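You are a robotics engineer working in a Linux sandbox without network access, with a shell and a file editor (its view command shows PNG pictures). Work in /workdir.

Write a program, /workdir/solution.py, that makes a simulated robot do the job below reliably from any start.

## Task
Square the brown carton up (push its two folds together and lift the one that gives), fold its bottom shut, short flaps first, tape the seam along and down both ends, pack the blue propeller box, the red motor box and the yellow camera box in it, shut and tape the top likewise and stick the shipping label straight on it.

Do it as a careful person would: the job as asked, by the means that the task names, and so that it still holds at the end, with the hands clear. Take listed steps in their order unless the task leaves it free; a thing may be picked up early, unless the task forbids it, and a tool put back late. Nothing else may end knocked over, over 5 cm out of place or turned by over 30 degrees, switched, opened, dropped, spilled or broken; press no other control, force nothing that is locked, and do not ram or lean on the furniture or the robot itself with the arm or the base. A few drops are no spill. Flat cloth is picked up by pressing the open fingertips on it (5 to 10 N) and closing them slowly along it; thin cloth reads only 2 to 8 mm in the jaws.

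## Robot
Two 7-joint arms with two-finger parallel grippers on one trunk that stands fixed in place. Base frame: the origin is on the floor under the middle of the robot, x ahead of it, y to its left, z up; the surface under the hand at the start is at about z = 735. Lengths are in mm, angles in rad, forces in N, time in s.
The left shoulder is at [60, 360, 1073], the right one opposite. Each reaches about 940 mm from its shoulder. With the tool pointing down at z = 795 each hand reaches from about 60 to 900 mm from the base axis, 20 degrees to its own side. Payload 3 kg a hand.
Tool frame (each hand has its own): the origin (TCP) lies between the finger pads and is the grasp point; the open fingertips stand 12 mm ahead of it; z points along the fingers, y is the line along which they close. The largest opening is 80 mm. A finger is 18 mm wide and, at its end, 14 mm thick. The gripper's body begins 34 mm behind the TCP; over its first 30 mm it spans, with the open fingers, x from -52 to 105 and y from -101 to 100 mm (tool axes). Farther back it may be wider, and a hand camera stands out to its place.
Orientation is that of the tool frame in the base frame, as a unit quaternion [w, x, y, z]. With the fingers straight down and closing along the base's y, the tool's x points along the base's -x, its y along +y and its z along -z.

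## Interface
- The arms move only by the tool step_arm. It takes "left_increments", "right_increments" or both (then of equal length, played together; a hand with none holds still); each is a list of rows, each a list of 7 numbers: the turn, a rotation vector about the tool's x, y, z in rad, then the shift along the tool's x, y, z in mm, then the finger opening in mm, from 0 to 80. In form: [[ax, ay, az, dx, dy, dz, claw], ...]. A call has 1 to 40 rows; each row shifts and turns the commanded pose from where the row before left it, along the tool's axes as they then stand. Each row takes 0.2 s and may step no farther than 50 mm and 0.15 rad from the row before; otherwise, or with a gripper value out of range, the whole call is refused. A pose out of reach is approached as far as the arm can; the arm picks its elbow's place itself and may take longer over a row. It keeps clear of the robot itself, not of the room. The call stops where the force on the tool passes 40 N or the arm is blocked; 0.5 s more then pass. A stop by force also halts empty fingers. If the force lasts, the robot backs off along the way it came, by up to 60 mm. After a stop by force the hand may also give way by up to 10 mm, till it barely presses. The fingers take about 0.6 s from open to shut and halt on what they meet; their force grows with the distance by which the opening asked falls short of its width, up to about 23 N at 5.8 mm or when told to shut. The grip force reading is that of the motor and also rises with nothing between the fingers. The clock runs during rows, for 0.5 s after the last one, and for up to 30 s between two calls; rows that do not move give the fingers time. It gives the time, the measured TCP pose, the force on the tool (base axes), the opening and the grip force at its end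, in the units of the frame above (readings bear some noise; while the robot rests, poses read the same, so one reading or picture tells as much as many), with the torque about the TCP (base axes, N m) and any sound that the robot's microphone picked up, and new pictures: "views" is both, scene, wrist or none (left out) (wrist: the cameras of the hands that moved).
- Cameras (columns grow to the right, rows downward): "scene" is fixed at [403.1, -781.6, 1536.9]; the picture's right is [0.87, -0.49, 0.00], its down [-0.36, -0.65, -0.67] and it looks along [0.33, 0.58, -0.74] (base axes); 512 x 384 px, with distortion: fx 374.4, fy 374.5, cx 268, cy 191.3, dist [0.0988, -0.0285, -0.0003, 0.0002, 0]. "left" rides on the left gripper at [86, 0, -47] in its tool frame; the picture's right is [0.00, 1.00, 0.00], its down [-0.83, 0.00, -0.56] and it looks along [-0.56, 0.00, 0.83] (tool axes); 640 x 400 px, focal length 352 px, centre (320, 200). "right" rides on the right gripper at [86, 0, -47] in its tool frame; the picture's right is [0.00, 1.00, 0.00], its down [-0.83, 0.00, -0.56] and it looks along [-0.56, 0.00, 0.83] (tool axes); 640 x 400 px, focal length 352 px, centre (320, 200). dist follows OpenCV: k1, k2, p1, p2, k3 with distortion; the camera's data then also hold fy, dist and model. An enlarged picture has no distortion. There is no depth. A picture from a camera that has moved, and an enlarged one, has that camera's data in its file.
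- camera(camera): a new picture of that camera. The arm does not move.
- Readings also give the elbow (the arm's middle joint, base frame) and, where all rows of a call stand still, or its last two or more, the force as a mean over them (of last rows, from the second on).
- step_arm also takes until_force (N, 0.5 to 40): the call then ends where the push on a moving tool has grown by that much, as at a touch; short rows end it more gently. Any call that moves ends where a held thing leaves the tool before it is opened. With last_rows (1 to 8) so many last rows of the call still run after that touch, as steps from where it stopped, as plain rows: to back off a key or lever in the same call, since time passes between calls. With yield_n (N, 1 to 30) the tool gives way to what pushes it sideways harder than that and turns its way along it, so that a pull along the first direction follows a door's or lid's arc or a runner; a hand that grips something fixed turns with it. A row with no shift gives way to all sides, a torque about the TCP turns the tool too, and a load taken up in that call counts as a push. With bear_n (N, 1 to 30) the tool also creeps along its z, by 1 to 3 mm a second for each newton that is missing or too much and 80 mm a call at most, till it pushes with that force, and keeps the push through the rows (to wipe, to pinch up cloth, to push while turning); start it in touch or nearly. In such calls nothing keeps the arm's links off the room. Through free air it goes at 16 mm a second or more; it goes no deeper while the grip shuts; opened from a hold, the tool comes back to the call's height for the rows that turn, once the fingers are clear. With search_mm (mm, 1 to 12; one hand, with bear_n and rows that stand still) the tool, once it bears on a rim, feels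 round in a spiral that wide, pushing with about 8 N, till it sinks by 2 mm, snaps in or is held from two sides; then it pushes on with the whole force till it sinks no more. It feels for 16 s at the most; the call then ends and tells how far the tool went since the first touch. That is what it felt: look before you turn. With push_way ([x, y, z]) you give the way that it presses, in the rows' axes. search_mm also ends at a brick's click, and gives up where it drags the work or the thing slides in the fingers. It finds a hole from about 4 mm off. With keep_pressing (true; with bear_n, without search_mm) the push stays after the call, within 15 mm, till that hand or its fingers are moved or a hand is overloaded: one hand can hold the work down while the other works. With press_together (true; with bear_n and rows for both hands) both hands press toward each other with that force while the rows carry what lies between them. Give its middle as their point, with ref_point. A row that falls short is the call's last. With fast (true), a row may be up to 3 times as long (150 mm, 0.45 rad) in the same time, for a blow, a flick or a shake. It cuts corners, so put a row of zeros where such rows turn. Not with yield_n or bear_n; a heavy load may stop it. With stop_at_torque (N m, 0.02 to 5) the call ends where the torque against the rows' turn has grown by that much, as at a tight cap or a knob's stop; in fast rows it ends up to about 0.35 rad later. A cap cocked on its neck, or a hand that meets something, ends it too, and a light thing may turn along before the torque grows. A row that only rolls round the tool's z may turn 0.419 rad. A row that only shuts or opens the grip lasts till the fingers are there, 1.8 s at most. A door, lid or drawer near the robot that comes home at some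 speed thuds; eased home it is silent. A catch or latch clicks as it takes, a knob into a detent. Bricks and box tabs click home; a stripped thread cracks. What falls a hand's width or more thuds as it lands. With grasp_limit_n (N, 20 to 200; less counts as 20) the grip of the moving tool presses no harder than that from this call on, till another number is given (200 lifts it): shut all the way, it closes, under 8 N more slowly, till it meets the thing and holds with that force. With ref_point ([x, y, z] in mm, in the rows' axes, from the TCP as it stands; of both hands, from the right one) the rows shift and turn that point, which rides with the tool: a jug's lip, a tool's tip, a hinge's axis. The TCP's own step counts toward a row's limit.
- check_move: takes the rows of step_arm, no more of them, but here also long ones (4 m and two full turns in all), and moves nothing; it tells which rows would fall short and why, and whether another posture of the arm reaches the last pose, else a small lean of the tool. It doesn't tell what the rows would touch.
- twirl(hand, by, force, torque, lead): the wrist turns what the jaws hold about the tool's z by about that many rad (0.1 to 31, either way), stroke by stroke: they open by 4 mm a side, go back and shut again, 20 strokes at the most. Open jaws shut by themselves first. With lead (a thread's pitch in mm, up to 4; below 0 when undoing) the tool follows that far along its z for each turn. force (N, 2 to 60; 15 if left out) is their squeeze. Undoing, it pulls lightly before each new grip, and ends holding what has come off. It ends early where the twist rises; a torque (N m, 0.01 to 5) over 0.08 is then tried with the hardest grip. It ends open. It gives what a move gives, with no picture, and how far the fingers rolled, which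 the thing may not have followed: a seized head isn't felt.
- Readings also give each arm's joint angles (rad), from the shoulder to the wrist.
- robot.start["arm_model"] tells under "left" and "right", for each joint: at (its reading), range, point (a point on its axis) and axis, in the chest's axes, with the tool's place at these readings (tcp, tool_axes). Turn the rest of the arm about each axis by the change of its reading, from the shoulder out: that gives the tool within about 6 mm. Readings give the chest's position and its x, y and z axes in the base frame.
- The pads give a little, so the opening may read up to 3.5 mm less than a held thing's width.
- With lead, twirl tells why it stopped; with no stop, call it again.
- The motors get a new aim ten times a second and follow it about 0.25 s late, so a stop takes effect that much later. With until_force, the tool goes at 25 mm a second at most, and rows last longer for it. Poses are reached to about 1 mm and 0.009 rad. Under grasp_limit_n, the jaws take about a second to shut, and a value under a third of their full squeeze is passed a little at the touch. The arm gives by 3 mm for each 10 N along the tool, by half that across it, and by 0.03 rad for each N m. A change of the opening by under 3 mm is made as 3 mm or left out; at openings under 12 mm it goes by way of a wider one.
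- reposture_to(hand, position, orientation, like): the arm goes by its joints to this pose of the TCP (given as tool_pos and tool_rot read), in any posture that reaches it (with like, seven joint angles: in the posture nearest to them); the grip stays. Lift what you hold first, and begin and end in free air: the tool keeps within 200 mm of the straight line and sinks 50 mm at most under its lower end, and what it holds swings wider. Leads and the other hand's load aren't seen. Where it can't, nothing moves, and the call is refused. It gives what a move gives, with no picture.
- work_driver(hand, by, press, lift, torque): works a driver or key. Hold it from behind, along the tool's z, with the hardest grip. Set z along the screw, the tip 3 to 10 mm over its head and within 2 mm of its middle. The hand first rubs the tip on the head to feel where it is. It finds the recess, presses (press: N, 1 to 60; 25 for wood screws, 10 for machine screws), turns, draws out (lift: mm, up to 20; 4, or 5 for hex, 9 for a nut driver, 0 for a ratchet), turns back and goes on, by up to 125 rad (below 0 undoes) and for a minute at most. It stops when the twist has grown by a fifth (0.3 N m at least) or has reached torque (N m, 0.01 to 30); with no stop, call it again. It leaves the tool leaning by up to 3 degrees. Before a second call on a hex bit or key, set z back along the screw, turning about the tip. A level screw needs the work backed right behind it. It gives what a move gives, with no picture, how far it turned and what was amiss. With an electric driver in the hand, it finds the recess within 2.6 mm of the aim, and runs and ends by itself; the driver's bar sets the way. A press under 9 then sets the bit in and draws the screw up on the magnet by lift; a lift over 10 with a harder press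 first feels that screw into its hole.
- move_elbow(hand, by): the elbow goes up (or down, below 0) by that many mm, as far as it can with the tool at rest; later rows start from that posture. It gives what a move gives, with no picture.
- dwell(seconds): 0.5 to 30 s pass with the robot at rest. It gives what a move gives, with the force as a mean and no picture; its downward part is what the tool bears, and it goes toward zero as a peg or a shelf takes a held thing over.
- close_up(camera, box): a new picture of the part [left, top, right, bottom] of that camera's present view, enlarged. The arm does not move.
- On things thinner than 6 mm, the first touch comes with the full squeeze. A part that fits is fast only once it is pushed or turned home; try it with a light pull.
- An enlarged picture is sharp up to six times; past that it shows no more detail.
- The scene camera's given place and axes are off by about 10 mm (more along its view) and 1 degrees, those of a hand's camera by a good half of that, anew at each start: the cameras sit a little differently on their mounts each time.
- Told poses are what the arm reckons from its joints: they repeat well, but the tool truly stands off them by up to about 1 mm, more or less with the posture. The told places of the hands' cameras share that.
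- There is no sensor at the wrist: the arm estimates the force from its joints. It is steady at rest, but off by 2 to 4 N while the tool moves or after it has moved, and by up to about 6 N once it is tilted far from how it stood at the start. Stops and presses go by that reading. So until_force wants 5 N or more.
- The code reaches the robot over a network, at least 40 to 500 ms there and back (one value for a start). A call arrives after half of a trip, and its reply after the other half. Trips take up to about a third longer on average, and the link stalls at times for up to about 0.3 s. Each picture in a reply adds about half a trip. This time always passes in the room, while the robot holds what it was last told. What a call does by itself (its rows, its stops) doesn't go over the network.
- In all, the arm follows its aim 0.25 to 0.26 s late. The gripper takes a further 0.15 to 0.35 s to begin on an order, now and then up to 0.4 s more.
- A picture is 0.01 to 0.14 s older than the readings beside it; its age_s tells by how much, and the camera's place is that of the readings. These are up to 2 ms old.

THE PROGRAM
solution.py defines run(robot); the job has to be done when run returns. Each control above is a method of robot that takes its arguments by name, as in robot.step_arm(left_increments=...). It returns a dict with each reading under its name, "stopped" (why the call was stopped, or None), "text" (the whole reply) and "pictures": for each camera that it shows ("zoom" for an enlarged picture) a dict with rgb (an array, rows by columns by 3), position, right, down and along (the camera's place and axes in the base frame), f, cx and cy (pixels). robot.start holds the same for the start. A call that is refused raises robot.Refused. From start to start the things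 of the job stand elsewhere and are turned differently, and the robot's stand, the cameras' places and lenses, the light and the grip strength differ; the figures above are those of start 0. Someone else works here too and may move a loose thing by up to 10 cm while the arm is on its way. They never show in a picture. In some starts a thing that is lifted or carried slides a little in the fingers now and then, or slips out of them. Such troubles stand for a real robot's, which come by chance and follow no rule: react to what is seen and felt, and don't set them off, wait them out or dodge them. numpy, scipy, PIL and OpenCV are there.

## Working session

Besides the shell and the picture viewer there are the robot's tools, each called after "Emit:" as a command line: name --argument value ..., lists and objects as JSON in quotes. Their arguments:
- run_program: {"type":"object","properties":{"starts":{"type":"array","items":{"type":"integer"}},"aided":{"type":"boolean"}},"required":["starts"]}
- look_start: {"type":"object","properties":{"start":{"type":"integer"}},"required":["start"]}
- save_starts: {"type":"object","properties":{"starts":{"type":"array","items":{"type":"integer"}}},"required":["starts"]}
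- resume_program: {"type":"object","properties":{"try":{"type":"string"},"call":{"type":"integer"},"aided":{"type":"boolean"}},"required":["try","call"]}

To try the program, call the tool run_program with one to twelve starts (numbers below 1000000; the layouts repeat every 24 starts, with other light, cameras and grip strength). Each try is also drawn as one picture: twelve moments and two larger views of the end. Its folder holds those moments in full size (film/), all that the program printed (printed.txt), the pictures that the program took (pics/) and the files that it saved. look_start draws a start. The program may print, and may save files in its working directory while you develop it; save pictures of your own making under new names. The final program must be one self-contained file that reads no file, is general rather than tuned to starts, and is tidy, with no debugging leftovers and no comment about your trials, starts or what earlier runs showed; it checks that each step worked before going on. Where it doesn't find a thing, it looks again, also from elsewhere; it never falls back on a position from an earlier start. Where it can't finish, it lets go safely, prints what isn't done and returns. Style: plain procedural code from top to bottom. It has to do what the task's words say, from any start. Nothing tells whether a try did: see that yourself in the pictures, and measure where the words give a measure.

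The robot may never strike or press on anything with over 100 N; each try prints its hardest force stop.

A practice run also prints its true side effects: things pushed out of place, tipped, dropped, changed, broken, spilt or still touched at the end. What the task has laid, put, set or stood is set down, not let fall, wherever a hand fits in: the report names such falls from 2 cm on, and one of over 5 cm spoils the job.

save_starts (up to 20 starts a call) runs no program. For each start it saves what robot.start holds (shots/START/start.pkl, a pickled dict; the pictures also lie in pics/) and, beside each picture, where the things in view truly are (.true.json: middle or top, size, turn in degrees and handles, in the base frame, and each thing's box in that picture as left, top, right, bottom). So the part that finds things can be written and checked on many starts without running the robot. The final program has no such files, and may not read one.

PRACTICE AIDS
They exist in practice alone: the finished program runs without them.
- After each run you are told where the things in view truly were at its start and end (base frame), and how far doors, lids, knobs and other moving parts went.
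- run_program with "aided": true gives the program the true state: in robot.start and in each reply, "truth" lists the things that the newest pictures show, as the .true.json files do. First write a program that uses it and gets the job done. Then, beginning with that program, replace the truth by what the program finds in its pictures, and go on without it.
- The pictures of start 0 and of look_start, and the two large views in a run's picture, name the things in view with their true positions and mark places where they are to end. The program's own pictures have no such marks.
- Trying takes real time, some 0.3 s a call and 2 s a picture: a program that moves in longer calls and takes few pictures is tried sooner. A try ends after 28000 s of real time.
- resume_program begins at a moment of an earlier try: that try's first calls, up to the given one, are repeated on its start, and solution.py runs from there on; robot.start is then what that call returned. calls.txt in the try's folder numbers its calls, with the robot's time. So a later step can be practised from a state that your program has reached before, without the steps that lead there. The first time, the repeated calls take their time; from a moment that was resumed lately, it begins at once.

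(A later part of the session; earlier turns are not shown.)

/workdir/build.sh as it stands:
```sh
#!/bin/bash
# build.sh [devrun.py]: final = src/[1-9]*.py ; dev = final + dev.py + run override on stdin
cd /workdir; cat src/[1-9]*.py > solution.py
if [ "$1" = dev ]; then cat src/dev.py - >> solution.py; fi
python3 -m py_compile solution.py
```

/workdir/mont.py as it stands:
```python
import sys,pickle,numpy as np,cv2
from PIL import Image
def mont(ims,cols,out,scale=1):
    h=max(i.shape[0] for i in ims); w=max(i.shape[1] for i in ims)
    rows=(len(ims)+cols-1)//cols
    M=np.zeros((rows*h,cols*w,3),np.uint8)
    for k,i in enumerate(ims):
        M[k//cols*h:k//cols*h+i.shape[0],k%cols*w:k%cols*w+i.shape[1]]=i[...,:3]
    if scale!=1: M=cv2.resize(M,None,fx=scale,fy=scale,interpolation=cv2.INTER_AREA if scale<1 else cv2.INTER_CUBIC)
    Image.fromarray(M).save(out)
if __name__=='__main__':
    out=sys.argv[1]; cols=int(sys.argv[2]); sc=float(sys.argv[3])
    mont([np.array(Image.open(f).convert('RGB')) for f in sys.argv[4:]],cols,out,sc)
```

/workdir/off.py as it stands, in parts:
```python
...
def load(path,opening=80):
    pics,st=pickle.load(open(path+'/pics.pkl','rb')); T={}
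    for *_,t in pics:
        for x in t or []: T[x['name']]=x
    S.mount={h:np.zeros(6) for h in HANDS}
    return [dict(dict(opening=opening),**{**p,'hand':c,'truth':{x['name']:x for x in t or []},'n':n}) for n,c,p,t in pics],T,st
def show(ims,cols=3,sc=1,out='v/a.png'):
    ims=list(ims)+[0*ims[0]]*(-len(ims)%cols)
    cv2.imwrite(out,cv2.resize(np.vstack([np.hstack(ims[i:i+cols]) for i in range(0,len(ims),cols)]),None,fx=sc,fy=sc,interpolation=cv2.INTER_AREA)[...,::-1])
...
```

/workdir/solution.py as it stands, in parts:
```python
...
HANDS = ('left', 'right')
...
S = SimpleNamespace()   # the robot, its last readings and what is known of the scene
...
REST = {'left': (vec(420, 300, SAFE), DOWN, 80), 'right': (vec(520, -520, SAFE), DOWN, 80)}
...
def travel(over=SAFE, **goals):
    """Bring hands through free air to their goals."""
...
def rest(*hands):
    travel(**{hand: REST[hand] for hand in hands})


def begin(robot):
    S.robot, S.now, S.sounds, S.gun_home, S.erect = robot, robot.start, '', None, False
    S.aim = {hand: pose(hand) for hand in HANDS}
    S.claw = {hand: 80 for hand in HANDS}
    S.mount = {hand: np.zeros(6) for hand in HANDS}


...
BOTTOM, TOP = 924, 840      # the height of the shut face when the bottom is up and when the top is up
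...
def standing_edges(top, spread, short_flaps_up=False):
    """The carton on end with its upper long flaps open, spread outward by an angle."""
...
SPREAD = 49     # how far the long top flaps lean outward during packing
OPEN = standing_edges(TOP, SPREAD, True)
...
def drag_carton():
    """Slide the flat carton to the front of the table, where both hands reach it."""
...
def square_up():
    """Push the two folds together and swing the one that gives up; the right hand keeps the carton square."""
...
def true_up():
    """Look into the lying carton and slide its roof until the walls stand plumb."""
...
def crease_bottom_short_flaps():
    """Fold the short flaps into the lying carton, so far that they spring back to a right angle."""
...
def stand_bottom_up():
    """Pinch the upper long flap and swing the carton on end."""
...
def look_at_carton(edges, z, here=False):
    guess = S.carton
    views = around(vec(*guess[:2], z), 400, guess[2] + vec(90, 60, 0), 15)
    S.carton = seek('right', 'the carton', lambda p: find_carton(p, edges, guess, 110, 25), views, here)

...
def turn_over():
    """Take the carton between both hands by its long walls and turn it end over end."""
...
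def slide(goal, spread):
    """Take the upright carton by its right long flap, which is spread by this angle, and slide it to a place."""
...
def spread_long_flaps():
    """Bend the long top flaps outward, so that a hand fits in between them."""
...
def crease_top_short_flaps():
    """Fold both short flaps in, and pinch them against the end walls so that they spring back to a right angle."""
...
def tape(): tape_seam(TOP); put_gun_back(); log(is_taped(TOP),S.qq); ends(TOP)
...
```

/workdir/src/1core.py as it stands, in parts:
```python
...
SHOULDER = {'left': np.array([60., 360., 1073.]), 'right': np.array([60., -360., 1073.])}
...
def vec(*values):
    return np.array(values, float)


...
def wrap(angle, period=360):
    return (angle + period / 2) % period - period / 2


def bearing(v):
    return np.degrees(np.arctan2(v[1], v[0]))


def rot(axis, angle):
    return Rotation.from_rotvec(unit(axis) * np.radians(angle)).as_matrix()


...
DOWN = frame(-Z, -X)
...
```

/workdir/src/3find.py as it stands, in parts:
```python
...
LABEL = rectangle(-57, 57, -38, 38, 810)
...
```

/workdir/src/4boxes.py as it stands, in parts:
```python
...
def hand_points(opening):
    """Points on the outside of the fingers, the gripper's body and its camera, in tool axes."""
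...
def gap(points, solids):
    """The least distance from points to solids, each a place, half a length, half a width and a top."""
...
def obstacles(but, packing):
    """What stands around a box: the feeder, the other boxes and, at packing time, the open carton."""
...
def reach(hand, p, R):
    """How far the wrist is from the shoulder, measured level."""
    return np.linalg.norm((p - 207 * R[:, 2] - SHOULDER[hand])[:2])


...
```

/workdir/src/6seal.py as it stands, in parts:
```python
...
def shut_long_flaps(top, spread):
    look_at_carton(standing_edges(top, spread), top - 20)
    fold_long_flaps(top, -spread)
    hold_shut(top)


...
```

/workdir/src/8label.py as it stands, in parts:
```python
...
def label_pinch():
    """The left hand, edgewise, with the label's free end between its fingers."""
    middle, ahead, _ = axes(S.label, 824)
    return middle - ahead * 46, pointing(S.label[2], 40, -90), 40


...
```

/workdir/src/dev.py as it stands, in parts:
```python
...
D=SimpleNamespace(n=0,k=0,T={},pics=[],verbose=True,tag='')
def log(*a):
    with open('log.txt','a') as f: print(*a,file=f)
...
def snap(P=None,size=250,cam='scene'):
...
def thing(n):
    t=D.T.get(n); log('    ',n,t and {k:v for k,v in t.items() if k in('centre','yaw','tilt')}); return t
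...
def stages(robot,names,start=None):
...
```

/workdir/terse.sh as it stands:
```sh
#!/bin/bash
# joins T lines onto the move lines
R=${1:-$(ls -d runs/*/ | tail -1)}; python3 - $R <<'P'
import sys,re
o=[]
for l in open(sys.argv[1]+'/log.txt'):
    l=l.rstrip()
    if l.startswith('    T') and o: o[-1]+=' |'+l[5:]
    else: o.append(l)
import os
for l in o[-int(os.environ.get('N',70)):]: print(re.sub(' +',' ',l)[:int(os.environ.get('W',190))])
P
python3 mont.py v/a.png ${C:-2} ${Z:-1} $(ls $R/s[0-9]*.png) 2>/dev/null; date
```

```bash
cd /workdir && cat > src/9run.py <<'E'


# ---------------------------------------------------------------- the job

def square_carton():
    drag_carton()
    square_up()
    true_up()


def fold_bottom():
    crease_bottom_short_flaps()
    stand_bottom_up()
    shut_long_flaps(BOTTOM, 0)


def tape_bottom():
    tape(BOTTOM)


def open_top():
    turn_over()
    look_at_carton(standing_edges(TOP, 0, True), TOP)
    slide(S.upright, 0)
    look_at_carton(standing_edges(TOP, 0, True), TOP)
    spread_long_flaps()


def fold_top():
    look_at_carton(OPEN, TOP)
    crease_top_short_flaps()
    travel(over=960, left=REST['left'])
    look_at_carton(standing_edges(TOP, SPREAD), TOP)
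    slide(S.standing, SPREAD)
    shut_long_flaps(TOP, SPREAD)


def tape_top():
    tape(TOP)


def hands_clear():
    rest(*HANDS)


STEPS = {'finding the things': survey, 'clearing room for the work': clear_the_table,
         'squaring the carton up': square_carton, 'folding the bottom shut': fold_bottom, 'taping the bottom': tape_bottom,
         'turning the carton over': open_top, 'packing the boxes': pack_boxes, 'folding the top shut': fold_top,
         'taping the top': tape_top, 'sticking the label on': stick_label, 'taking the hands away': hands_clear}


def run(robot):
    begin(robot)
    for k, step in enumerate(STEPS.values()):
        try:
            step()
        except (Trouble, robot.Refused) as trouble:
            print(f'Stopped, because {trouble}. Not done: ' + ', '.join(list(STEPS)[k:]) + '.')
            return
E
grep -n -A12 "^def \(shorts\|longs\|flip\|spread\|shut_bottom\|redo\)(" runs/076*/solution.py runs/068*/solution.py runs/080*/solution.py | grep -v "^--" | cut -d- -f3- | cut -c1-200 | head -70
cat >> src/dev.py <<'E'
def state(path):
    def f():
        aim,claw=S.aim,S.claw; vars(S).update(pickle.load(open(path+'/pics.pkl','rb'))[1]); S.aim=aim
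    return f
def whole(robot,first=0,last=99,start=None): stages(robot,[f.__name__ for f in STEPS.values()][first:last],start)
E
./build.sh dev <<'E'
def run(robot):
    D.q='left'
    def a():
        global move
        old=move
        def g(*a,**o):
            r=old(*a,**o)
            if 'left' in o and S.aim['left'][0][2]<940 and S.claw['left']<44: snap(S.aim['left'][0]+X*30,130); thing('shipping label')
            return r
        move=g
    stages(robot,[state('/workdir/runs/080_start19'),a,'stick_label','hands_clear'])
E
```

```text
runs/076_start19/solution.py:1124:def shut_bottom():
    fold_long_flaps(BOTTOM, 0)
    hold_shut(BOTTOM)


def tape_bottom():
    tape_seam(BOTTOM)


# ---------------------------------------------------------------- turning over and packing

def turn_over():
    """Take the carton between both hands by its long walls and turn it end over end."""
runs/076_start19/solution.py:1389:def shorts(): look_at_carton(OPEN,TOP); crease_top_short_flaps(); tr(); travel(over=960,left=REST['left']); slide(S.standing,49); joints()

def tape(): tape_seam(TOP); put_gun_back(); log(is_taped(TOP),S.qq); ends(TOP)
def run(robot): stages(robot,['shorts','longs','tape'],'/workdir/runs/071_start19/mark_others.pkl')
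runs/068_start19/solution.py:1069:def shut_bottom():
    fold_long_flaps(BOTTOM, 0)
    hold_shut(BOTTOM)


def tape_bottom():
    tape_seam(BOTTOM)


# ---------------------------------------------------------------- turning over and packing

def turn_over():
    """Take the carton between both hands by its long walls and turn it end over end."""

def look():
    v=D.verbose; D.verbose=False
    for s in (90,30): travel(over=S.clear,right=viewpoint(vec(*S.carton[:2],840),400,S.carton[2]+s,15)); photograph('right')
    rest('right'); D.verbose=v
runs/068_start19/solution.py:1288:def spread(): after(spread_long_flaps); sn()
def packs():
    for c in ('blue','red','yellow'):
        n=[k for k in D.T if k.startswith(c) and 'box' in k][0]
        pack(c); tr(); travel(left=REST['left']); look(); thing(n)
def tops(): after(crease_top_short_flaps); sn()
def run(robot): stages(robot,['flip','spread',look,'packs','tops',look],'/workdir/runs/063_start19/mark_put_gun_back.pkl')
runs/080_start19/solution.py:1133:def shut_bottom():
    fold_long_flaps(BOTTOM, 0)
    hold_shut(BOTTOM)


def tape_bottom():
    tape_seam(BOTTOM)


# ---------------------------------------------------------------- turning over and packing

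def turn_over():
    """Take the carton between both hands by its long walls and turn it end over end."""

def tape(): tape_seam(TOP); put_gun_back(); log(is_taped(TOP),S.qq); ends(TOP)
def run(robot): stages(robot,['longs','tape'],'/workdir/runs/076_start19/mark_shorts.pkl')
```

Emit:
resume_program --try "080_start19" --call 349 --aided true

```text
start 19: the program ran to its end; ended at 971 s after 46 calls; force stops 0; side effects: none; picture: runs/081_start19/film.png
truly, at the start (base frame, mm): brown carton middle [684.0, -137.0, 737.0], turned -121.0 degrees; blue propeller box middle [490.0, 69.0, 750.0], turned 89.0 degrees; brown carton inside top [646.0, -114.0, 823.0], turned -121.0 degrees; red motor box middle [598.0, 295.0, 752.0], turned -165.0 degrees; yellow camera box middle [572.0, 103.0, 752.0], turned -160.0 degrees; shipping label middle [752.0, 120.0, 810.0], turned -97.0 degrees; brown carton back bottom flap middle [515.0, -233.0, 747.0], turned to 0.0 degrees (shut 90.0, open 0.0); brown carton right bottom flap middle [500.0, -265.0, 740.0], turned to -0.0 degrees (shut 90.0, open 0.0); brown carton back wall middle [596.0, -282.0, 747.0], turned to 178.0 degrees (shut 90.0, open 0.0); label feeder middle [778.0, 117.0, 772.0], turned -97.0 degrees; brown carton right wall middle [577.0, -312.0, 740.0], turned to 2.0 degrees (shut 90.0, open 0.0); brown carton front bottom flap middle [604.0, -88.0, 737.0], turned to 0.0 degrees (shut 90.0, open 0.0); brown carton left bottom flap middle [625.0, -60.0, 744.0], turned to 0.0 degrees (shut 90.0, open 0.0); brown carton left wall middle [702.0, -107.0, 744.0], turned to 2.0 degrees (shut 90.0, open 0.0); brown carton back top flap middle [676.0, -331.0, 747.0], turned to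 0.0 degrees (shut 90.0, open 0.0); brown carton right top flap middle [654.0, -359.0, 740.0], turned to -0.0 degrees (shut 90.0, open 0.0)
truly, at the end (base frame, mm): brown carton middle [634.0, -198.0, 787.0], turned -158.0 degrees; shipping label middle [579.0, -77.0, 840.0], turned -68.0 degrees; red tape gun middle [670.0, -486.0, 764.0], turned 6.0 degrees
truly, parts that move: brown carton back bottom flap turns from 90 (shut) to 0 (open) degrees: 0 at the start, 0 to 0 on the way, 0 at the end; brown carton right bottom flap turns from 90 (shut) to 0 (open) degrees: -0 at the start, -0 to -0 on the way, -0 at the end; brown carton back wall turns from 90 (shut) to 0 (open) degrees: 178 at the start, 92.3 to 178 on the way, 92.3 at the end; brown carton right wall turns from 90 (shut) to 0 (open) degrees: 2 at the start, 2 to 87.7 on the way, 87.7 at the end; brown carton front bottom flap turns from 90 (shut) to 0 (open) degrees: 0 at the start, 0 to 90 on the way, 90 at the end; brown carton left bottom flap turns from 90 (shut) to 0 (open) degrees: 0 at the start, 0 to 89.8 on the way, 89.7 at the end; brown carton left wall turns from 90 (shut) to 0 (open) degrees: 2 at the start, 2 to 87.7 on the way, 87.7 at the end; brown carton back top flap turns from 90 (shut) to 0 (open) degrees: 0 at the start, -48.5 to 90.3 on the way, 90.2 at the end
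```

```bash
cd /workdir && W=150 C=5 Z=.5 ./terse.sh | grep -v snap
```

```text
#1 r(520,-519,1090) e(0,1,0) F(2,-1,1) g80
#2 l(615,119,1023) e(-1,-1,1) F(0,0,1) g80 [,0.5,0.1,-0.,,2.1,-0.2,0.7,0.5]
#4 r(667,-288,1082) e(0,1,-1) F(1,-1,1) g80
#6 r(520,-520,1090) e(0,0,0) F(1,0,2) g80
#7 l(615,119,1023) e(-1,0,1) F(0,1,1) g40 [,0.5,0.1,-0.,,2.1,-0.2,0.7,0.5]
#8 l(606,138,1014) e(-10,19,-9) F(-1,-1,-1) g40 [,0.1,0.1,0.2,2.3,-1.9,0.2,0.5]
#9 l(670,129,824) e(0,-1,0) F(-2,-2,0) g40 [,0.1,0.6,0.3,2.,-2.5,0.4,0.9]
 shipping label {'centre': [752.0, 120.0, 810.0], 'yaw': -97.0, 'tilt': 0}
#12 l(706,125,824) e(0,-1,0) F(-2,-2,-2) g40 [,0.1,0.7,0.3,1.8,-2.4,0.3,0.8]
 shipping label {'centre': [752.0, 120.0, 810.0], 'yaw': -97.0, 'tilt': 0}
#14 l(706,124,830) e(1,-2,6) F(-4,-1,11) g2 [,0.1,0.7,0.3,1.8,-2.4,0.3,0.8]
 shipping label {'centre': [757.0, 119.0, 820.0], 'yaw': -96.0, 'tilt': 0}
#16 l(667,129,928) e(0,-1,0) F(-1,0,0) g0 [,0.1,0.4,0.2,2.,-2.2,0.2,0.7]
 shipping label {'centre': [702.0, 126.0, 886.0], 'yaw': -96.0, 'tilt': 51}
#18 l(668,130,1020) e(1,-1,0) F(-2,-2,0) g0 [,0.1,0.2,0.2,2.1,-1.7,0.1,0.2]
#19 l(568,-82,1021) e(-99,-212,1) F(-2,-1,-1) g0 [,0.7,0.4,0.3,1.8,-1.2,1.,,0.4]
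#20 r(678,-164,875) e(0,0,1) F(0,1,1) g0
#21 r(679,-164,854) e(0,0,6) F(-4,-1,14) g0
#22 l(567,-82,930) e(-1,0,0) F(-1,-1,-1) g0 [,0.7,0.5,0.2,1.8,-1.3,1.,,0.6]
 shipping label {'centre': [600.0, -67.0, 887.0], 'yaw': -67.0, 'tilt': 51}
#24 l(546,-90,872) e(3,2,5) F(3,2,10) g1 [,0.5,0.6,0.4,1.8,-0.9,0.8,0.3]
 shipping label {'centre': [587.0, -72.0, 857.0], 'yaw': -67.0, 'tilt': 0}
#26 l(547,-90,872) e(4,2,5) F(0,-2,0) g24 [,0.5,0.6,0.3,1.8,-0.9,0.8,0.3]
 shipping label {'centre': [582.0, -74.0, 854.0], 'yaw': -67.0, 'tilt': 5}
#28 l(504,-108,867) e(0,1,0) F(0,0,0) g24 [,0.5,0.6,0.4,1.9,-0.9,0.8,0.4]
 shipping label {'centre': [578.0, -76.0, 840.0], 'yaw': -67.0, 'tilt': 0}
#30 l(595,-70,899) e(-1,0,-1) F(0,-1,0) g43 [,0.2,0.7,0.5,1.6,-0.4,1.,-0.3]
 shipping label {'centre': [578.0, -76.0, 840.0], 'yaw': -67.0, 'tilt': 0}
#32 l(595,-70,864) e(-1,1,0) F(1,-1,0) g43 [,0.2,0.7,0.5,1.6,-0.4,0.9,-0.2]
 shipping label {'centre': [578.0, -76.0, 840.0], 'yaw': -67.0, 'tilt': 0}
#34 l(595,-69,864) e(0,1,0) F(1,0,0) g43 [,0.2,0.7,0.5,1.6,-0.4,0.9,-0.2]
 shipping label {'centre': [578.0, -76.0, 840.0], 'yaw': -67.0, 'tilt': 0}
#36 l(570,-80,864) e(0,1,0) F(1,0,1) g43 [,0.3,0.7,0.5,1.7,-0.4,0.9,-0.2]
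 shipping label {'centre': [578.0, -76.0, 840.0], 'yaw': -67.0, 'tilt': 0}
#38 l(570,-81,864) e(0,0,0) F(0,1,1) g43 [,0.3,0.7,0.5,1.7,-0.4,0.9,-0.2]
 shipping label {'centre': [578.0, -76.0, 840.0], 'yaw': -67.0, 'tilt': 0}
#40 l(570,-81,970) e(0,0,0) F(2,1,0) g43 [,0.2,0.6,0.6,1.6,-0.4,1.,-0.2] r(702,-219,915) e(0,0,0) F(0,1,0) g0
#41 l(421,300,1091) e(1,0,1) F(0,1,0) g80 [-0.2,-0.6,0.3,2.6,0.2,1.2,-0.,] r(667,-288,1082) e(0,0,0) F(0,-1,0) g80 | (634,-198,787,-158,90)
 carton est [ 596.5 -120.1 22.4] q1.00 true front ([634.0, -198.0, 787.0], -158.0) back [562.0, -39.0, 787.0]
== stick_label call 44 t=962
#45 l(421,300,1091) e(1,0,1) F(0,1,1) g80 [-0.2,-0.6,0.3,2.6,0.2,1.2,-0.,] r(521,-520,1090) e(1,0,0) F(2,1,2) g80 |
 carton est [ 596.5 -120.1 22.4] q1.00 true front ([634.0, -198.0, 787.0], -158.0) back [562.0, -39.0, 787.0]
== hands_clear call 46 t=970
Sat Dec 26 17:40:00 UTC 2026
```

View /workdir/v/a.png

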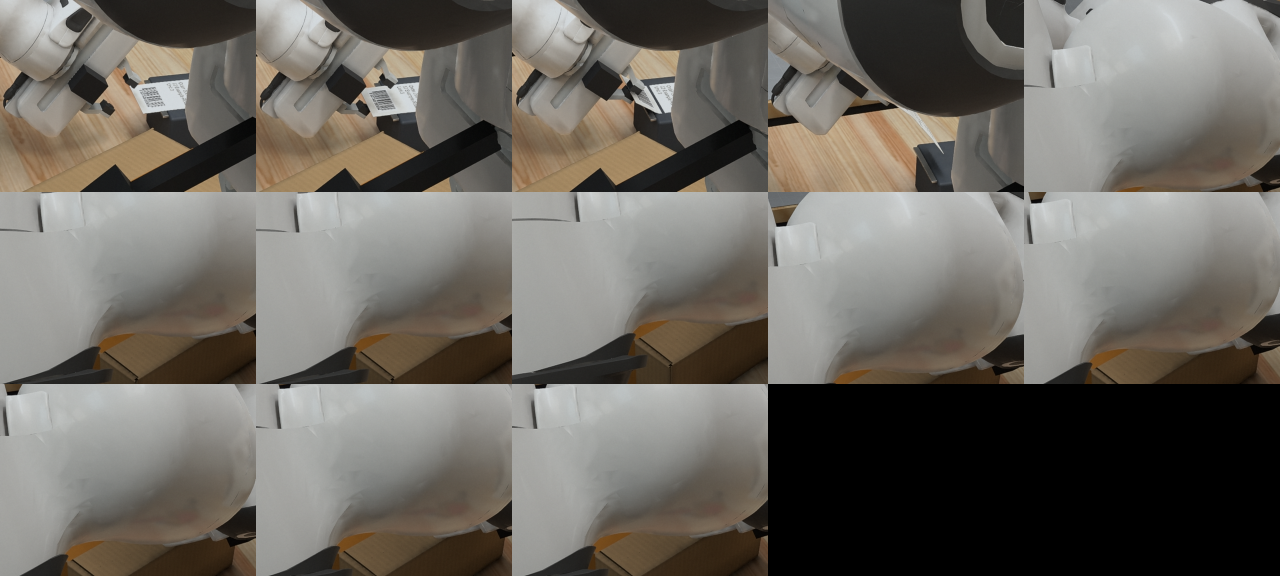

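```bash
cd /workdir
sed -i 's/axes(S.label, 824)/axes(S.label, 826)/' src/8label.py
cat > sum.sh <<'E'
#!/bin/bash
# sum.sh NNN [lines]: stage marks and failure tail of every try of a run
for R in runs/$1_*; do echo "### $R $(grep '^==' $R/log.txt | awk '{printf "%s:%s ",substr($2,1,9),$4}') $(cat $R/printed.txt|tail -2)"
grep -h "thud\|left the tool" $R/log.txt | cut -c1-200
if grep -q FAIL $R/log.txt; then grep -B${2:-4} -A1 FAIL $R/log.txt | sed 's/  */ /g' | cut -c1-260; fi; done; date
E
chmod +x sum.sh; ./build.sh dev <<'E'
def run(robot): whole(robot)
E
```

```text
(no output)
```

Emit:
run_program --starts '[0,8,12,15]' --aided true

```text
start 0: the program ran to its end; ended at 50 s after 25 calls; force stops 0; side effects: none; picture: runs/082_start0/film.png
truly, at the start (base frame, mm): brown carton middle [684.0, -241.0, 737.0], turned -96.0 degrees; blue propeller box middle [612.0, -20.0, 750.0], turned -173.0 degrees; brown carton inside top [639.0, -237.0, 823.0], turned -96.0 degrees; red motor box middle [739.0, -19.0, 752.0], turned -115.0 degrees; yellow camera box middle [750.0, 112.0, 752.0], turned -165.0 degrees; shipping label middle [878.0, 0.0, 810.0], turned -126.0 degrees; brown carton front bottom flap middle [590.0, -232.0, 737.0], turned to 0.0 degrees (shut 90.0, open 0.0); brown carton left bottom flap middle [598.0, -197.0, 744.0], turned to 0.0 degrees (shut 90.0, open 0.0); brown carton back bottom flap middle [573.0, -401.0, 747.0], turned to 0.0 degrees (shut 90.0, open 0.0); brown carton left wall middle [687.0, -206.0, 744.0], turned to 2.0 degrees (shut 90.0, open 0.0); brown carton back wall middle [667.0, -410.0, 747.0], turned to 178.0 degrees (shut 90.0, open 0.0); brown carton right bottom flap middle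 [574.0, -436.0, 740.0], turned to -0.0 degrees (shut 90.0, open 0.0); brown carton right wall middle [663.0, -446.0, 740.0], turned to 2.0 degrees (shut 90.0, open 0.0); brown carton left top flap middle [777.0, -215.0, 744.0], turned to 0.0 degrees (shut 90.0, open 0.0); brown carton front top flap middle [777.0, -251.0, 737.0], turned to 0.0 degrees (shut 90.0, open 0.0); brown carton back top flap middle [760.0, -420.0, 747.0], turned to 0.0 degrees (shut 90.0, open 0.0)
truly, at the end (base frame, mm): brown carton inside top [639.0, -237.0, 823.0], turned -96.0 degrees; yellow camera box middle [744.0, 271.0, 752.0], turned 180.0 degrees; shipping label middle [878.0, 0.0, 810.0], turned -126.0 degrees; label feeder middle [899.0, -15.0, 772.0], turned -126.0 degrees; brown carton right bottom flap middle [574.0, -436.0, 740.0], turned to -0.0 degrees (shut 90.0, open 0.0); brown carton back bottom flap middle [573.0, -401.0, 747.0], turned to 0.0 degrees (shut 90.0, open 0.0); brown carton right wall middle [663.0, -446.0, 740.0], turned to 2.0 degrees (shut 90.0, open 0.0); brown carton back wall middle [667.0, -410.0, 747.0], turned to 178.0 degrees (shut 90.0, open 0.0); brown carton right top flap middle [753.0, -454.0, 740.0], turned to -0.0 degrees (shut 90.0, open 0.0); brown carton back top flap middle [760.0, -420.0, 747.0], turned to 0.0 degrees (shut 90.0, open 0.0)
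truly, parts that move: brown carton front bottom flap turns from 90 (shut) to 0 (open) degrees: 0 at the start, 0 to 0 on the way, 0 at the end; brown carton left bottom flap turns from 90 (shut) to 0 (open) degrees: 0 at the start, 0 to 0 on the way, 0 at the end; brown carton back bottom flap turns from 90 (shut) to 0 (open) degrees: 0 at the start, 0 to 0 on the way, 0 at the end; brown carton left wall turns from 90 (shut) to 0 (open) degrees: 2 at the start, 2 to 2 on the way, 2 at the end; brown carton back wall turns from 90 (shut) to 0 (open) degrees: 178 at the start, 178 to 178 on the way, 178 at the end; brown carton right bottom flap turns from 90 (shut) to 0 (open) degrees: -0 at the start, -0 to -0 on the way, -0 at the end; brown carton right wall turns from 90 (shut) to 0 (open) degrees: 2 at the start, 2 to 2 on the way, 2 at the end; brown carton left top flap turns from 90 (shut) to 0 (open) degrees: 0 at the start, 0 to 0 on the way, 0 at the end

start 8: the program ran to its end; ended at 541 s after 220 calls; force stops 0; side effects: order carton right is still touched; order carton left is still touched; order carton left top is still touched; order carton right top is still touched; picture: runs/082_start8/film.png
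truly, at the start (base frame, mm): brown carton middle [705.0, -70.0, 737.0], turned -90.0 degrees; blue propeller box middle [747.0, 333.0, 750.0], turned 92.0 degrees; brown carton inside top [660.0, -70.0, 823.0], turned -90.0 degrees; red motor box middle [651.0, 280.0, 752.0], turned -178.0 degrees; yellow camera box middle [554.0, 326.0, 752.0], turned -17.0 degrees; shipping label middle [805.0, 185.0, 810.0], turned -90.0 degrees; brown carton back bottom flap middle [611.0, -240.0, 747.0], turned to 0.0 degrees (shut 90.0, open 0.0); brown carton back wall middle [705.0, -240.0, 747.0], turned to 178.0 degrees (shut 90.0, open 0.0); brown carton front bottom flap middle [611.0, -70.0, 737.0], turned to 0.0 degrees (shut 90.0, open 0.0); brown carton left bottom flap middle [615.0, -35.0, 744.0], turned to 0.0 degrees (shut 90.0, open 0.0); brown carton left wall middle [705.0, -35.0, 744.0], turned to 2.0 degrees (shut 90.0, open 0.0); brown carton back top flap middle [799.0, -240.0, 747.0], turned to 0.0 degrees (shut 90.0, open 0.0); brown carton front top flap middle [799.0, -70.0, 737.0], turned to 0.0 degrees (shut 90.0, open 0.0); brown carton left top flap middle [795.0, -35.0, 744.0], turned to 0.0 degrees (shut 90.0, open 0.0); red tape gun middle [719.0, -488.0, 764.0], turned 5.0 degrees
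truly, at the end (base frame, mm): brown carton middle [594.0, -200.0, 787.0], turned 156.0 degrees; blue propeller box middle [627.0, -119.0, 754.0], turned -114.0 degrees; brown carton inside top [630.0, -121.0, 743.0], turned 156.0 degrees; red motor box middle [643.0, -84.0, 786.0], turned -114.0 degrees; yellow camera box middle [613.0, -153.0, 786.0], turned 65.0 degrees; shipping label middle [805.0, 185.0, 810.0], turned -90.0 degrees; brown carton right top flap middle [529.0, -75.0, 793.0], turned to 161.8 degrees (shut 90.0, open 0.0); brown carton left top flap middle [727.0, -166.0, 793.0], turned to 164.0 degrees (shut 90.0, open 0.0); brown carton right wall middle [516.0, -70.0, 787.0], turned to 87.7 degrees (shut 90.0, open 0.0); brown carton left wall middle [738.0, -170.0, 787.0], turned to 87.7 degrees (shut 90.0, open 0.0); brown carton right bottom flap middle [556.0, -86.0, 740.0], turned to 89.8 degrees (shut 90.0, open 0.0); brown carton left bottom flap middle [698.0, -154.0, 740.0], turned to 89.8 degrees (shut 90.0, open 0.0); brown carton back bottom flap middle [642.0, -79.0, 737.0], turned to 90.0 degrees (shut 90.0, open 0.0); brown carton back wall middle [660.0, -39.0, 787.0], turned to 92.3 degrees (shut 90.0, open 0.0); brown carton front bottom flap middle [612.0, -161.0, 737.0], turned to 90.1 degrees (shut 90.0, open 0.0); brown carton back top flap middle [673.0, -11.0, 867.0], turned to -47.1 degrees (shut 90.0, open 0.0)
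truly, parts that move: brown carton back bottom flap turns from 90 (shut) to 0 (open) degrees: 0 at the start, -2.7 to 90.3 on the way, 90 at the end; brown carton back wall turns from 90 (shut) to 0 (open) degrees: 178 at the start, 87.2 to 178 on the way, 92.3 at the end; brown carton front bottom flap turns from 90 (shut) to 0 (open) degrees: 0 at the start, 0 to 90.3 on the way, 90.1 at the end; brown carton left bottom flap turns from 90 (shut) to 0 (open) degrees: 0 at the start, 0 to 166 on the way, 89.8 at the end; brown carton left wall turns from 90 (shut) to 0 (open) degrees: 2 at the start, 2 to 92.8 on the way, 87.7 at the end; brown carton back top flap turns from 90 (shut) to 0 (open) degrees: 0 at the start, -95.1 to 1.4 on the way, -47.1 at the end; brown carton front top flap turns from 90 (shut) to 0 (open) degrees: 0 at the start, -96.6 to 3.6 on the way, -47.9 at the end; brown carton left top flap turns from 90 (shut) to 0 (open) degrees: 0 at the start, 0 to 164 on the way, 164 at the end

start 12: the program ran to its end; ended at 854 s after 330 calls; force stops 1, the hardest at 40 N; side effects: none; picture: runs/082_start12/film.png
truly, at the start (base frame, mm): blue propeller box middle [628.0, 103.0, 750.0], turned 33.0 degrees; brown carton inside top [608.0, -270.0, 823.0], turned -102.0 degrees; red motor box middle [564.0, 0.0, 752.0], turned 4.0 degrees; yellow camera box middle [672.0, -52.0, 752.0], turned -147.0 degrees; shipping label middle [809.0, -38.0, 810.0], turned -74.0 degrees; brown carton back bottom flap middle [525.0, -426.0, 747.0], turned to 0.0 degrees (shut 90.0, open 0.0); brown carton front bottom flap middle [560.0, -260.0, 737.0], turned to 0.0 degrees (shut 90.0, open 0.0); brown carton right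 bottom flap middle [521.0, -462.0, 740.0], turned to -0.0 degrees (shut 90.0, open 0.0); brown carton back wall middle [616.0, -446.0, 747.0], turned to 178.0 degrees (shut 90.0, open 0.0); brown carton left bottom flap middle [571.0, -227.0, 744.0], turned to 0.0 degrees (shut 90.0, open 0.0); brown carton right wall middle [609.0, -480.0, 740.0], turned to 2.0 degrees (shut 90.0, open 0.0); brown carton left wall middle [659.0, -245.0, 744.0], turned to 2.0 degrees (shut 90.0, open 0.0); brown carton back top flap middle [708.0, -465.0, 747.0], turned to 0.0 degrees (shut 90.0, open 0.0); brown carton front top flap middle [744.0, -299.0, 737.0], turned to 0.0 degrees (shut 90.0, open 0.0); brown carton left top flap middle [747.0, -264.0, 744.0], turned to 0.0 degrees (shut 90.0, open 0.0); red tape gun middle [659.0, -662.0, 764.0], turned -2.0 degrees
truly, at the end (base frame, mm): brown carton middle [628.0, -237.0, 787.0], turned -154.0 degrees; shipping label middle [809.0, -38.0, 810.0], turned -74.0 degrees; brown carton front top flap middle [609.0, -198.0, 838.0], turned to 90.2 degrees (shut 90.0, open 0.0); brown carton back top flap middle [565.0, -123.0, 838.0], turned to 90.3 degrees (shut 90.0, open 0.0); brown carton left top flap middle [659.0, -128.0, 834.0], turned to 90.7 degrees (shut 90.0, open 0.0); brown carton right top flap middle [516.0, -193.0, 832.0], turned to 92.5 degrees (shut 90.0, open 0.0); brown carton back wall middle [547.0, -84.0, 787.0], turned to 92.3 degrees (shut 90.0, open 0.0); brown carton left wall middle [697.0, -108.0, 787.0], turned to 87.7 degrees (shut 90.0, open 0.0); brown carton right wall middle [477.0, -213.0, 787.0], turned to 87.7 degrees (shut 90.0, open 0.0); label feeder middle [834.0, -31.0, 772.0],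 turned -74.0 degrees
truly, parts that move: brown carton back bottom flap turns from 90 (shut) to 0 (open) degrees: 0 at the start, -2.9 to 90.3 on the way, 90 at the end; brown carton front bottom flap turns from 90 (shut) to 0 (open) degrees: 0 at the start, 0 to 90.3 on the way, 90 at the end; brown carton right bottom flap turns from 90 (shut) to 0 (open) degrees: -0 at the start, -0 to 168.6 on the way, 89.7 at the end; brown carton back wall turns from 90 (shut) to 0 (open) degrees: 178 at the start, 86.9 to 178 on the way, 92.3 at the end; brown carton left bottom flap turns from 90 (shut) to 0 (open) degrees: 0 at the start, 0 to 171.8 on the way, 89.7 at the end; brown carton right wall turns from 90 (shut) to 0 (open) degrees: 2 at the start, 2 to 93.2 on the way, 87.7 at the end; brown carton left wall turns from 90 (shut) to 0 (open) degrees: 2 at the start, 2 to 93.1 on the way, 87.7 at the end; brown carton back top flap turns from 90 (shut) to 0 (open) degrees: 0 at the start, -95 to 90.3 on the way, 90.3 at the end

start 15: the program ran to its end; ended at 72 s after 31 calls; force stops 0; side effects: order motors is still touched; picture: runs/082_start15/film.png
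truly, at the start (base frame, mm): brown carton middle [755.0, -220.0, 737.0], turned -90.0 degrees; blue propeller box middle [728.0, 207.0, 750.0], turned 57.0 degrees; brown carton inside top [710.0, -220.0, 823.0], turned -90.0 degrees; red motor box middle [734.0, -30.0, 752.0], turned 20.0 degrees; yellow camera box middle [643.0, -22.0, 752.0], turned -180.0 degrees; shipping label middle [855.0, 35.0, 810.0], turned -90.0 degrees; brown carton back bottom flap middle [661.0, -390.0, 747.0], turned to 0.0 degrees (shut 90.0, open 0.0); brown carton right bottom flap middle [665.0, -425.0, 740.0], turned to -0.0 degrees (shut 90.0, open 0.0); brown carton front bottom flap middle [661.0, -220.0, 737.0], turned to 0.0 degrees (shut 90.0, open 0.0); brown carton left bottom flap middle [665.0, -185.0, 744.0], turned to 0.0 degrees (shut 90.0, open 0.0); brown carton back wall middle [755.0, -390.0, 747.0], turned to 178.0 degrees (shut 90.0, open 0.0); brown carton left wall middle [755.0, -185.0, 744.0], turned to 2.0 degrees (shut 90.0, open 0.0); brown carton back top flap middle [849.0, -390.0, 747.0], turned to 0.0 degrees (shut 90.0, open 0.0)
truly, at the end (base frame, mm): brown carton middle [755.0, -220.0, 737.0], turned -90.0 degrees; blue propeller box middle [728.0, 207.0, 750.0], turned 57.0 degrees; brown carton inside top [710.0, -220.0, 823.0], turned -90.0 degrees; red motor box middle [851.0, 259.0, 845.0], turned 88.0 degrees; yellow camera box middle [631.0, 270.0, 752.0], turned 180.0 degrees; shipping label middle [855.0, 35.0, 810.0], turned -90.0 degrees; label feeder middle [881.0, 35.0, 772.0], turned -90.0 degrees; brown carton back bottom flap middle [661.0, -390.0, 747.0], turned to 0.0 degrees (shut 90.0, open 0.0); brown carton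 back wall middle [755.0, -390.0, 747.0], turned to 178.0 degrees (shut 90.0, open 0.0); red tape gun middle [769.0, -638.0, 764.0], turned 5.0 degrees
truly, parts that move: brown carton back bottom flap turns from 90 (shut) to 0 (open) degrees: 0 at the start, 0 to 0 on the way, 0 at the end; brown carton right bottom flap turns from 90 (shut) to 0 (open) degrees: -0 at the start, -0 to -0 on the way, -0 at the end; brown carton front bottom flap turns from 90 (shut) to 0 (open) degrees: 0 at the start, 0 to 0 on the way, 0 at the end; brown carton left bottom flap turns from 90 (shut) to 0 (open) degrees: 0 at the start, 0 to 0 on the way, 0 at the end; brown carton back wall turns from 90 (shut) to 0 (open) degrees: 178 at the start, 178 to 178 on the way, 178 at the end; brown carton left wall turns from 90 (shut) to 0 (open) degrees: 2 at the start, 2 to 2 on the way, 2 at the end; brown carton back top flap turns from 90 (shut) to 0 (open) degrees: 0 at the start, 0 to 0 on the way, 0 at the end; brown carton front top flap turns from 90 (shut) to 0 (open) degrees: 0 at the start, 0 to 0 on the way, 0 at the end
```

```bash
cd /workdir && ./sum.sh 082 6
```

```text
### runs/082_start0 survey:10  
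#18 l(744,270,789) e(0,0,2) F(0,0,1) g44 
#19 l(745,270,787) e(0,0,0) F(2,1,0) g44 
#20 l(744,270,768) e(0,0,1) F(0,1,2) g44 
#21 l(744,270,767) e(0,0,0) F(0,0,1) g59 
#22 l(744,271,796) e(0,1,-1) F(0,0,-2) g59 
#23 l(744,270,856) e(-1,0,-2) F(1,-1,-2) g59 
FAIL Trouble('the red box is out of reach') [('clear_the_table', 803), ('put_aside', 786)]
 q [ 0.23 0.69 -0.12 1.64 0.1 0.82 0.06] [ 0.33 -0.24 -0.63 2.24 -0.16 1.11 -0.21]
### runs/082_start12 survey:10 clear_the:48 square_ca:73 fold_bott:113 tape_bott:153 open_top:184 pack_boxe:242 fold_top:284 tape_top:323  
 carton est [ 587.2 -160.9 25.9] q0.79 true front ([628.0, -237.0, 787.0], -154.0) back [547.0, -84.0, 787.0]
== tape_top call 323 t=835
#324 r(519,-520,1091) e(-1,0,1) F(0,0,-1) g80 
#325 l(674,-39,1022) e(0,0,-1) F(0,1,-1) g80 
#327 r(668,-327,1082) e(1,0,0) F(-1,0,-1) g80 
#329 r(600,-183,927) e(12,-22,63) F(0,0,-2) g80 stopped in row 8 (right hand): the force on the tool passed its limit at 40 N (the reading 
FAIL Trouble('a move was stopped: stopped in row 8 (right hand): the force on the tool passed its limit at 40 N (the readings are from after the stop) (hand on the other arm); the commanded pose is now the measured one') [('stick_label', 1370), ('make_way_for_
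 q [ 0.73 0.51 -0.17 1.58 -0.09 0.86 0.64] [-0.3 0.3 0.62 2.15 -0.17 0.75 -1.56]
### runs/082_start15 survey:10  
#24 l(736,-30,898) e(0,0,1) F(-1,0,1) g65 
#26 l(734,-30,812) e(0,0,0) F(0,1,1) g65 
#27 l(735,-30,767) e(1,0,0) F(-2,-1,0) g65 
#28 l(735,-30,768) e(0,0,1) F(-2,0,0) g45 
#29 l(734,-30,798) e(0,0,1) F(-1,0,-1) g45 
#30 l(851,260,861) e(-7,-10,74) F(-1,-1,-1) g45 
FAIL OutOfReach('a pose is out of reach') [('clear_the_table', 803), ('put_aside', 789), ('travel', 220), ('move', 147)]
 q [ 0.21 1.35 -0.02 0.44 -0.33 1.43 -1.35] [ 0.25 -0.23 -0.55 2.24 -0.14 1.11 -0.22]
### runs/082_start8 survey:10 clear_the:12 square_ca:37 fold_bott:77 tape_bott:118 open_top:154 pack_boxe:212  
#219 l(522,-71,813) e(0,0,0) F(0,0,1) g15 r(735,-167,814) e(1,-1,1) F(0,1,0) g13 stopped in row 12 (right hand): the held thing left the tool; the commanded pose is now th 
#213 r(553,-286,1103) e(0,0,1) F(-1,-2,0) g80 
#215 l(484,-54,957) e(-1,0,0) F(1,1,0) g0 r(771,-182,958) e(0,0,0) F(-1,0,0) g0 
#216 l(484,-55,909) e(-1,-1,0) F(-2,-2,-1) g0 r(771,-183,910) e(0,0,1) F(-1,0,0) g0 
#217 l(515,-69,853) e(2,-2,3) F(2,-1,6) g80 r(741,-168,853) e(-1,2,3) F(-3,0,6) g80 
#218 l(514,-68,815) e(1,-1,2) F(2,-1,4) g80 r(742,-169,816) e(-1,1,3) F(-1,0,6) g80 
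#219 l(522,-71,813) e(0,0,0) F(0,0,1) g15 r(735,-167,814) e(1,-1,1) F(0,1,0) g13 stopped in row 12 (right hand): the held thing left the tool; the commanded pose is now th 
FAIL Slipped('a thing slipped out of the fingers') [('fold_top', 1413), ('crease_top_short_flaps', 1287), ('move', 142)]
 q [ 0.33 0.71 0.48 1.82 -0.63 0.81 -0.81] [-0.15 0.96 0.6 1.42 -0.68 1.07 -0.5 ]
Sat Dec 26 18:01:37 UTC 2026
```

```bash
cd /workdir && python3 - <<'E'
exec(open('off.py').read())
P,T,st=load('runs/082_start0'); vars(S).update(st)
print(S.boxes,S.label,S.edge,S.end,S.parking,S.standing)
place,size=S.boxes['red']; sol=obstacles('red',False)
for yaw in (place[2],place[2]+180):
  for roll in (0,-6,6,-12,12,-18,18):
    R=rot(Z,yaw)@rot(X,roll)@DOWN; p=vec(*place[:2],767)
    print(round(yaw),roll,[round(gap(p+hand_points(65)@R.T,[s])) for s in sol],round(reach('left',p,R)),round(wrap(yaw-bearing(p-SHOULDER['left'])+45)))
E
for s in 8 12; do grep -n "rip\|snap" runs/082_start$s/log.txt | cut -c1-140; done
```

```text
{'blue': (array([611.9 , -20.61,   6.12]), (140, 40, 30)), 'red': (array([739.36, -19.54,  65.4 ]), (85, 45, 35)), 'yellow': (array([743.73, 269.85,  -0.19]), (60, 45, 35))} [877.72   0.19 -35.79] 509.20000000000005 345.0 80.0 [ 634. -150.   16.]
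65 0 [-2, 10, 217] 778 140
65 -6 [-1, 4, 214] 757 140
65 6 [-2, 11, 219] 800 140
65 -12 [7, 1, 212] 735 140
65 12 [-2, 10, 221] 821 140
65 -18 [13, 2, 210] 714 140
65 18 [-3, 12, 223] 842 140
245 0 [-2, 10, 161] 778 -40
245 -6 [-2, 11, 163] 800 -40
245 6 [-1, 4, 158] 757 -40
245 -12 [-2, 10, 165] 821 -40
245 12 [7, 1, 156] 735 -40
245 -18 [-3, 12, 168] 842 -40
245 18 [13, 2, 154] 714 -40
85:#92 r(759,-109,1057) e(2,0,1) F(9,2,-5) g22 M-1.13 gf44  heard: rip
86:#93 r(753,-110,1108) e(1,0,4) F(6,1,0) g23 M-0.72 gf44  heard: rip, rip, rip
90:#97 r(420,-195,1074) e(21,5,14) F(2,1,2) g22 M-0.36 gf44  heard: snap, rip, rip, rip, rip, rip, rip
95:#102 r(340,-216,967) e(-3,-2,2) F(-8,-3,-4) g22 M0.68 gf43 j4!0.10  heard: rip
96:#103 r(340,-215,916) e(-3,-1,3) F(-7,-1,-1) g22 M0.57 gf44  heard: rip
97:#104 r(427,-194,1030) e(-1,-2,3) F(-2,0,-5) g22 M0.40 gf43  heard: snap
205:   snap s01
114:#127 r(702,-125,1056) e(1,0,1) F(5,4,-5) g23 M-0.91 gf33  heard: rip
115:#128 r(698,-127,1106) e(1,0,2) F(7,2,-5) g23 M-1.02 gf33  heard: rip, rip
116:#129 r(695,-127,1120) e(-1,0,5) F(-1,1,4) g22 M0.08 gf33  heard: rip
117:#130 r(654,-144,1120) e(-1,0,5) F(1,2,4) g22 M-0.04 gf32  heard: rip
119:#132 r(378,-256,1075) e(19,7,15) F(0,1,1) g22 M-0.66 gf33  heard: rip, rip, rip, rip, rip
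120:#133 r(358,-265,1065) e(-1,-1,4) F(1,1,1) g22 M-0.60 gf33  heard: rip
124:#137 r(302,-287,967) e(-4,-3,2) F(-11,-4,-5) g22 M0.64 gf33  heard: rip
125:#138 r(302,-288,916) e(-4,-3,3) F(-8,-2,-4) g22 M0.45 gf33  heard: rip
126:#139 r(386,-254,1030) e(-1,-2,3) F(-3,1,-5) g22 M0.38 gf33  heard: snap
269:#297 r(707,-122,973) e(2,1,1) F(6,4,-4) g22 M-1.05 gf33  heard: rip
270:#298 r(702,-124,1022) e(1,1,3) F(4,4,-4) g23 M-0.80 gf33  heard: rip, rip
271:#299 r(700,-125,1035) e(0,0,4) F(-1,1,3) g22 M0.20 gf33  heard: rip
272:#300 r(660,-142,1035) e(0,0,4) F(0,2,3) g22 M0.01 gf33  heard: rip
274:#302 r(386,-259,990) e(20,8,13) F(0,3,1) g22 M-0.65 gf33  heard: rip, rip, rip, rip, rip
279:#307 r(310,-292,883) e(-4,-3,2) F(-17,-8,-5) g22 M0.71 gf33  heard: rip
280:#308 r(309,-292,831) e(-4,-2,2) F(-15,-5,-5) g22 M0.75 gf34  heard: rip, snap, rip
281:#309 r(393,-256,946) e(-1,-1,2) F(-6,-3,-3) g22 M0.56 gf33  heard: rip, rip, snap
300:   snap s01
```

```bash
cd /workdir && sed -n 82,100p runs/082_start8/log.txt | sed 's/  */ /g'| cut -c1-130; sed -n 116,123p runs/082_start12/log.txt | sed 's/  */ /g'| cut -c1-130;  python3 - <<'E'
exec(open('off.py').read())
ims=[]
for s in(8,12):
    P,T,st=load('runs/082_start%d'%s)
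    sel=[p for p in P if (106<p['n']<118 if s==8 else 143<p['n']<153) and p['hand']=='right'][-3:]
    ims+=[p['rgb'] for p in sel]
show(ims,3,.7)
E
```

```text
#89 r(686,-508,804) e(0,0,0) F(0,0,-4) g22 M-0.19 gf44 
#90 r(790,-100,1055) e(0,1,0) F(0,0,-3) g22 M-0.30 gf44 
#91 r(774,-104,1055) e(-1,0,0) F(2,0,-4) g22 M0.05 gf44 
#92 r(759,-109,1057) e(2,0,1) F(9,2,-5) g22 M-1.13 gf44 heard: rip
#93 r(753,-110,1108) e(1,0,4) F(6,1,0) g23 M-0.72 gf44 heard: rip, rip, rip
#94 r(750,-110,1116) e(-1,0,1) F(0,0,-3) g22 M0.06 gf44 
#95 r(708,-122,1116) e(-1,0,1) F(2,0,-4) g22 M0.18 gf44 
#96 l(495,62,976) e(0,1,-1) F(2,-2,0) g40 
#97 r(420,-195,1074) e(21,5,14) F(2,1,2) g22 M-0.36 gf44 heard: snap, rip, rip, rip, rip, rip, rip
#98 r(398,-201,1064) e(-1,-1,3) F(2,1,2) g22 M-0.52 gf44 
#99 l(646,-83,953) e(0,1,-1) F(-1,0,0) g0 
#100 l(646,-84,937) e(0,-1,8) F(-2,0,16) g0 
#101 r(327,-219,968) e(-1,-1,3) F(1,0,-3) g22 M0.27 gf44 j4!0.06 
#102 r(340,-216,967) e(-3,-2,2) F(-8,-3,-4) g22 M0.68 gf43 j4!0.10 heard: rip
#103 r(340,-215,916) e(-3,-1,3) F(-7,-1,-1) g22 M0.57 gf44 heard: rip
#104 r(427,-194,1030) e(-1,-2,3) F(-2,0,-5) g22 M0.40 gf43 heard: snap
#105 l(597,112,1027) e(0,1,-1) F(0,-3,-1) g0 r(578,-414,1160) e(0,-1,2) F(-1,1,-4) g22 M0.25 gf44 
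#106 r(684,-508,786) e(-1,-1,2) F(0,1,-2) g22 M0.22 gf44 
#107 r(685,-508,767) e(-1,0,2) F(-1,-1,-2) g22 M-0.20 gf43 
#129 r(695,-127,1120) e(-1,0,5) F(-1,1,4) g22 M0.08 gf33 heard: rip
#130 r(654,-144,1120) e(-1,0,5) F(1,2,4) g22 M-0.04 gf32 heard: rip
#131 l(420,8,977) e(0,0,0) F(-1,1,-1) g40 
#132 r(378,-256,1075) e(19,7,15) F(0,1,1) g22 M-0.66 gf33 heard: rip, rip, rip, rip, rip
#133 r(358,-265,1065) e(-1,-1,4) F(1,1,1) g22 M-0.60 gf33 heard: rip
#134 l(588,-115,954) e(0,0,0) F(-1,1,0) g0 
#135 l(589,-116,937) e(1,-2,8) F(-2,1,12) g0 
#136 r(291,-292,968) e(-2,-1,3) F(-1,1,-5) g22 M0.25 gf33 j4!0.13 
```

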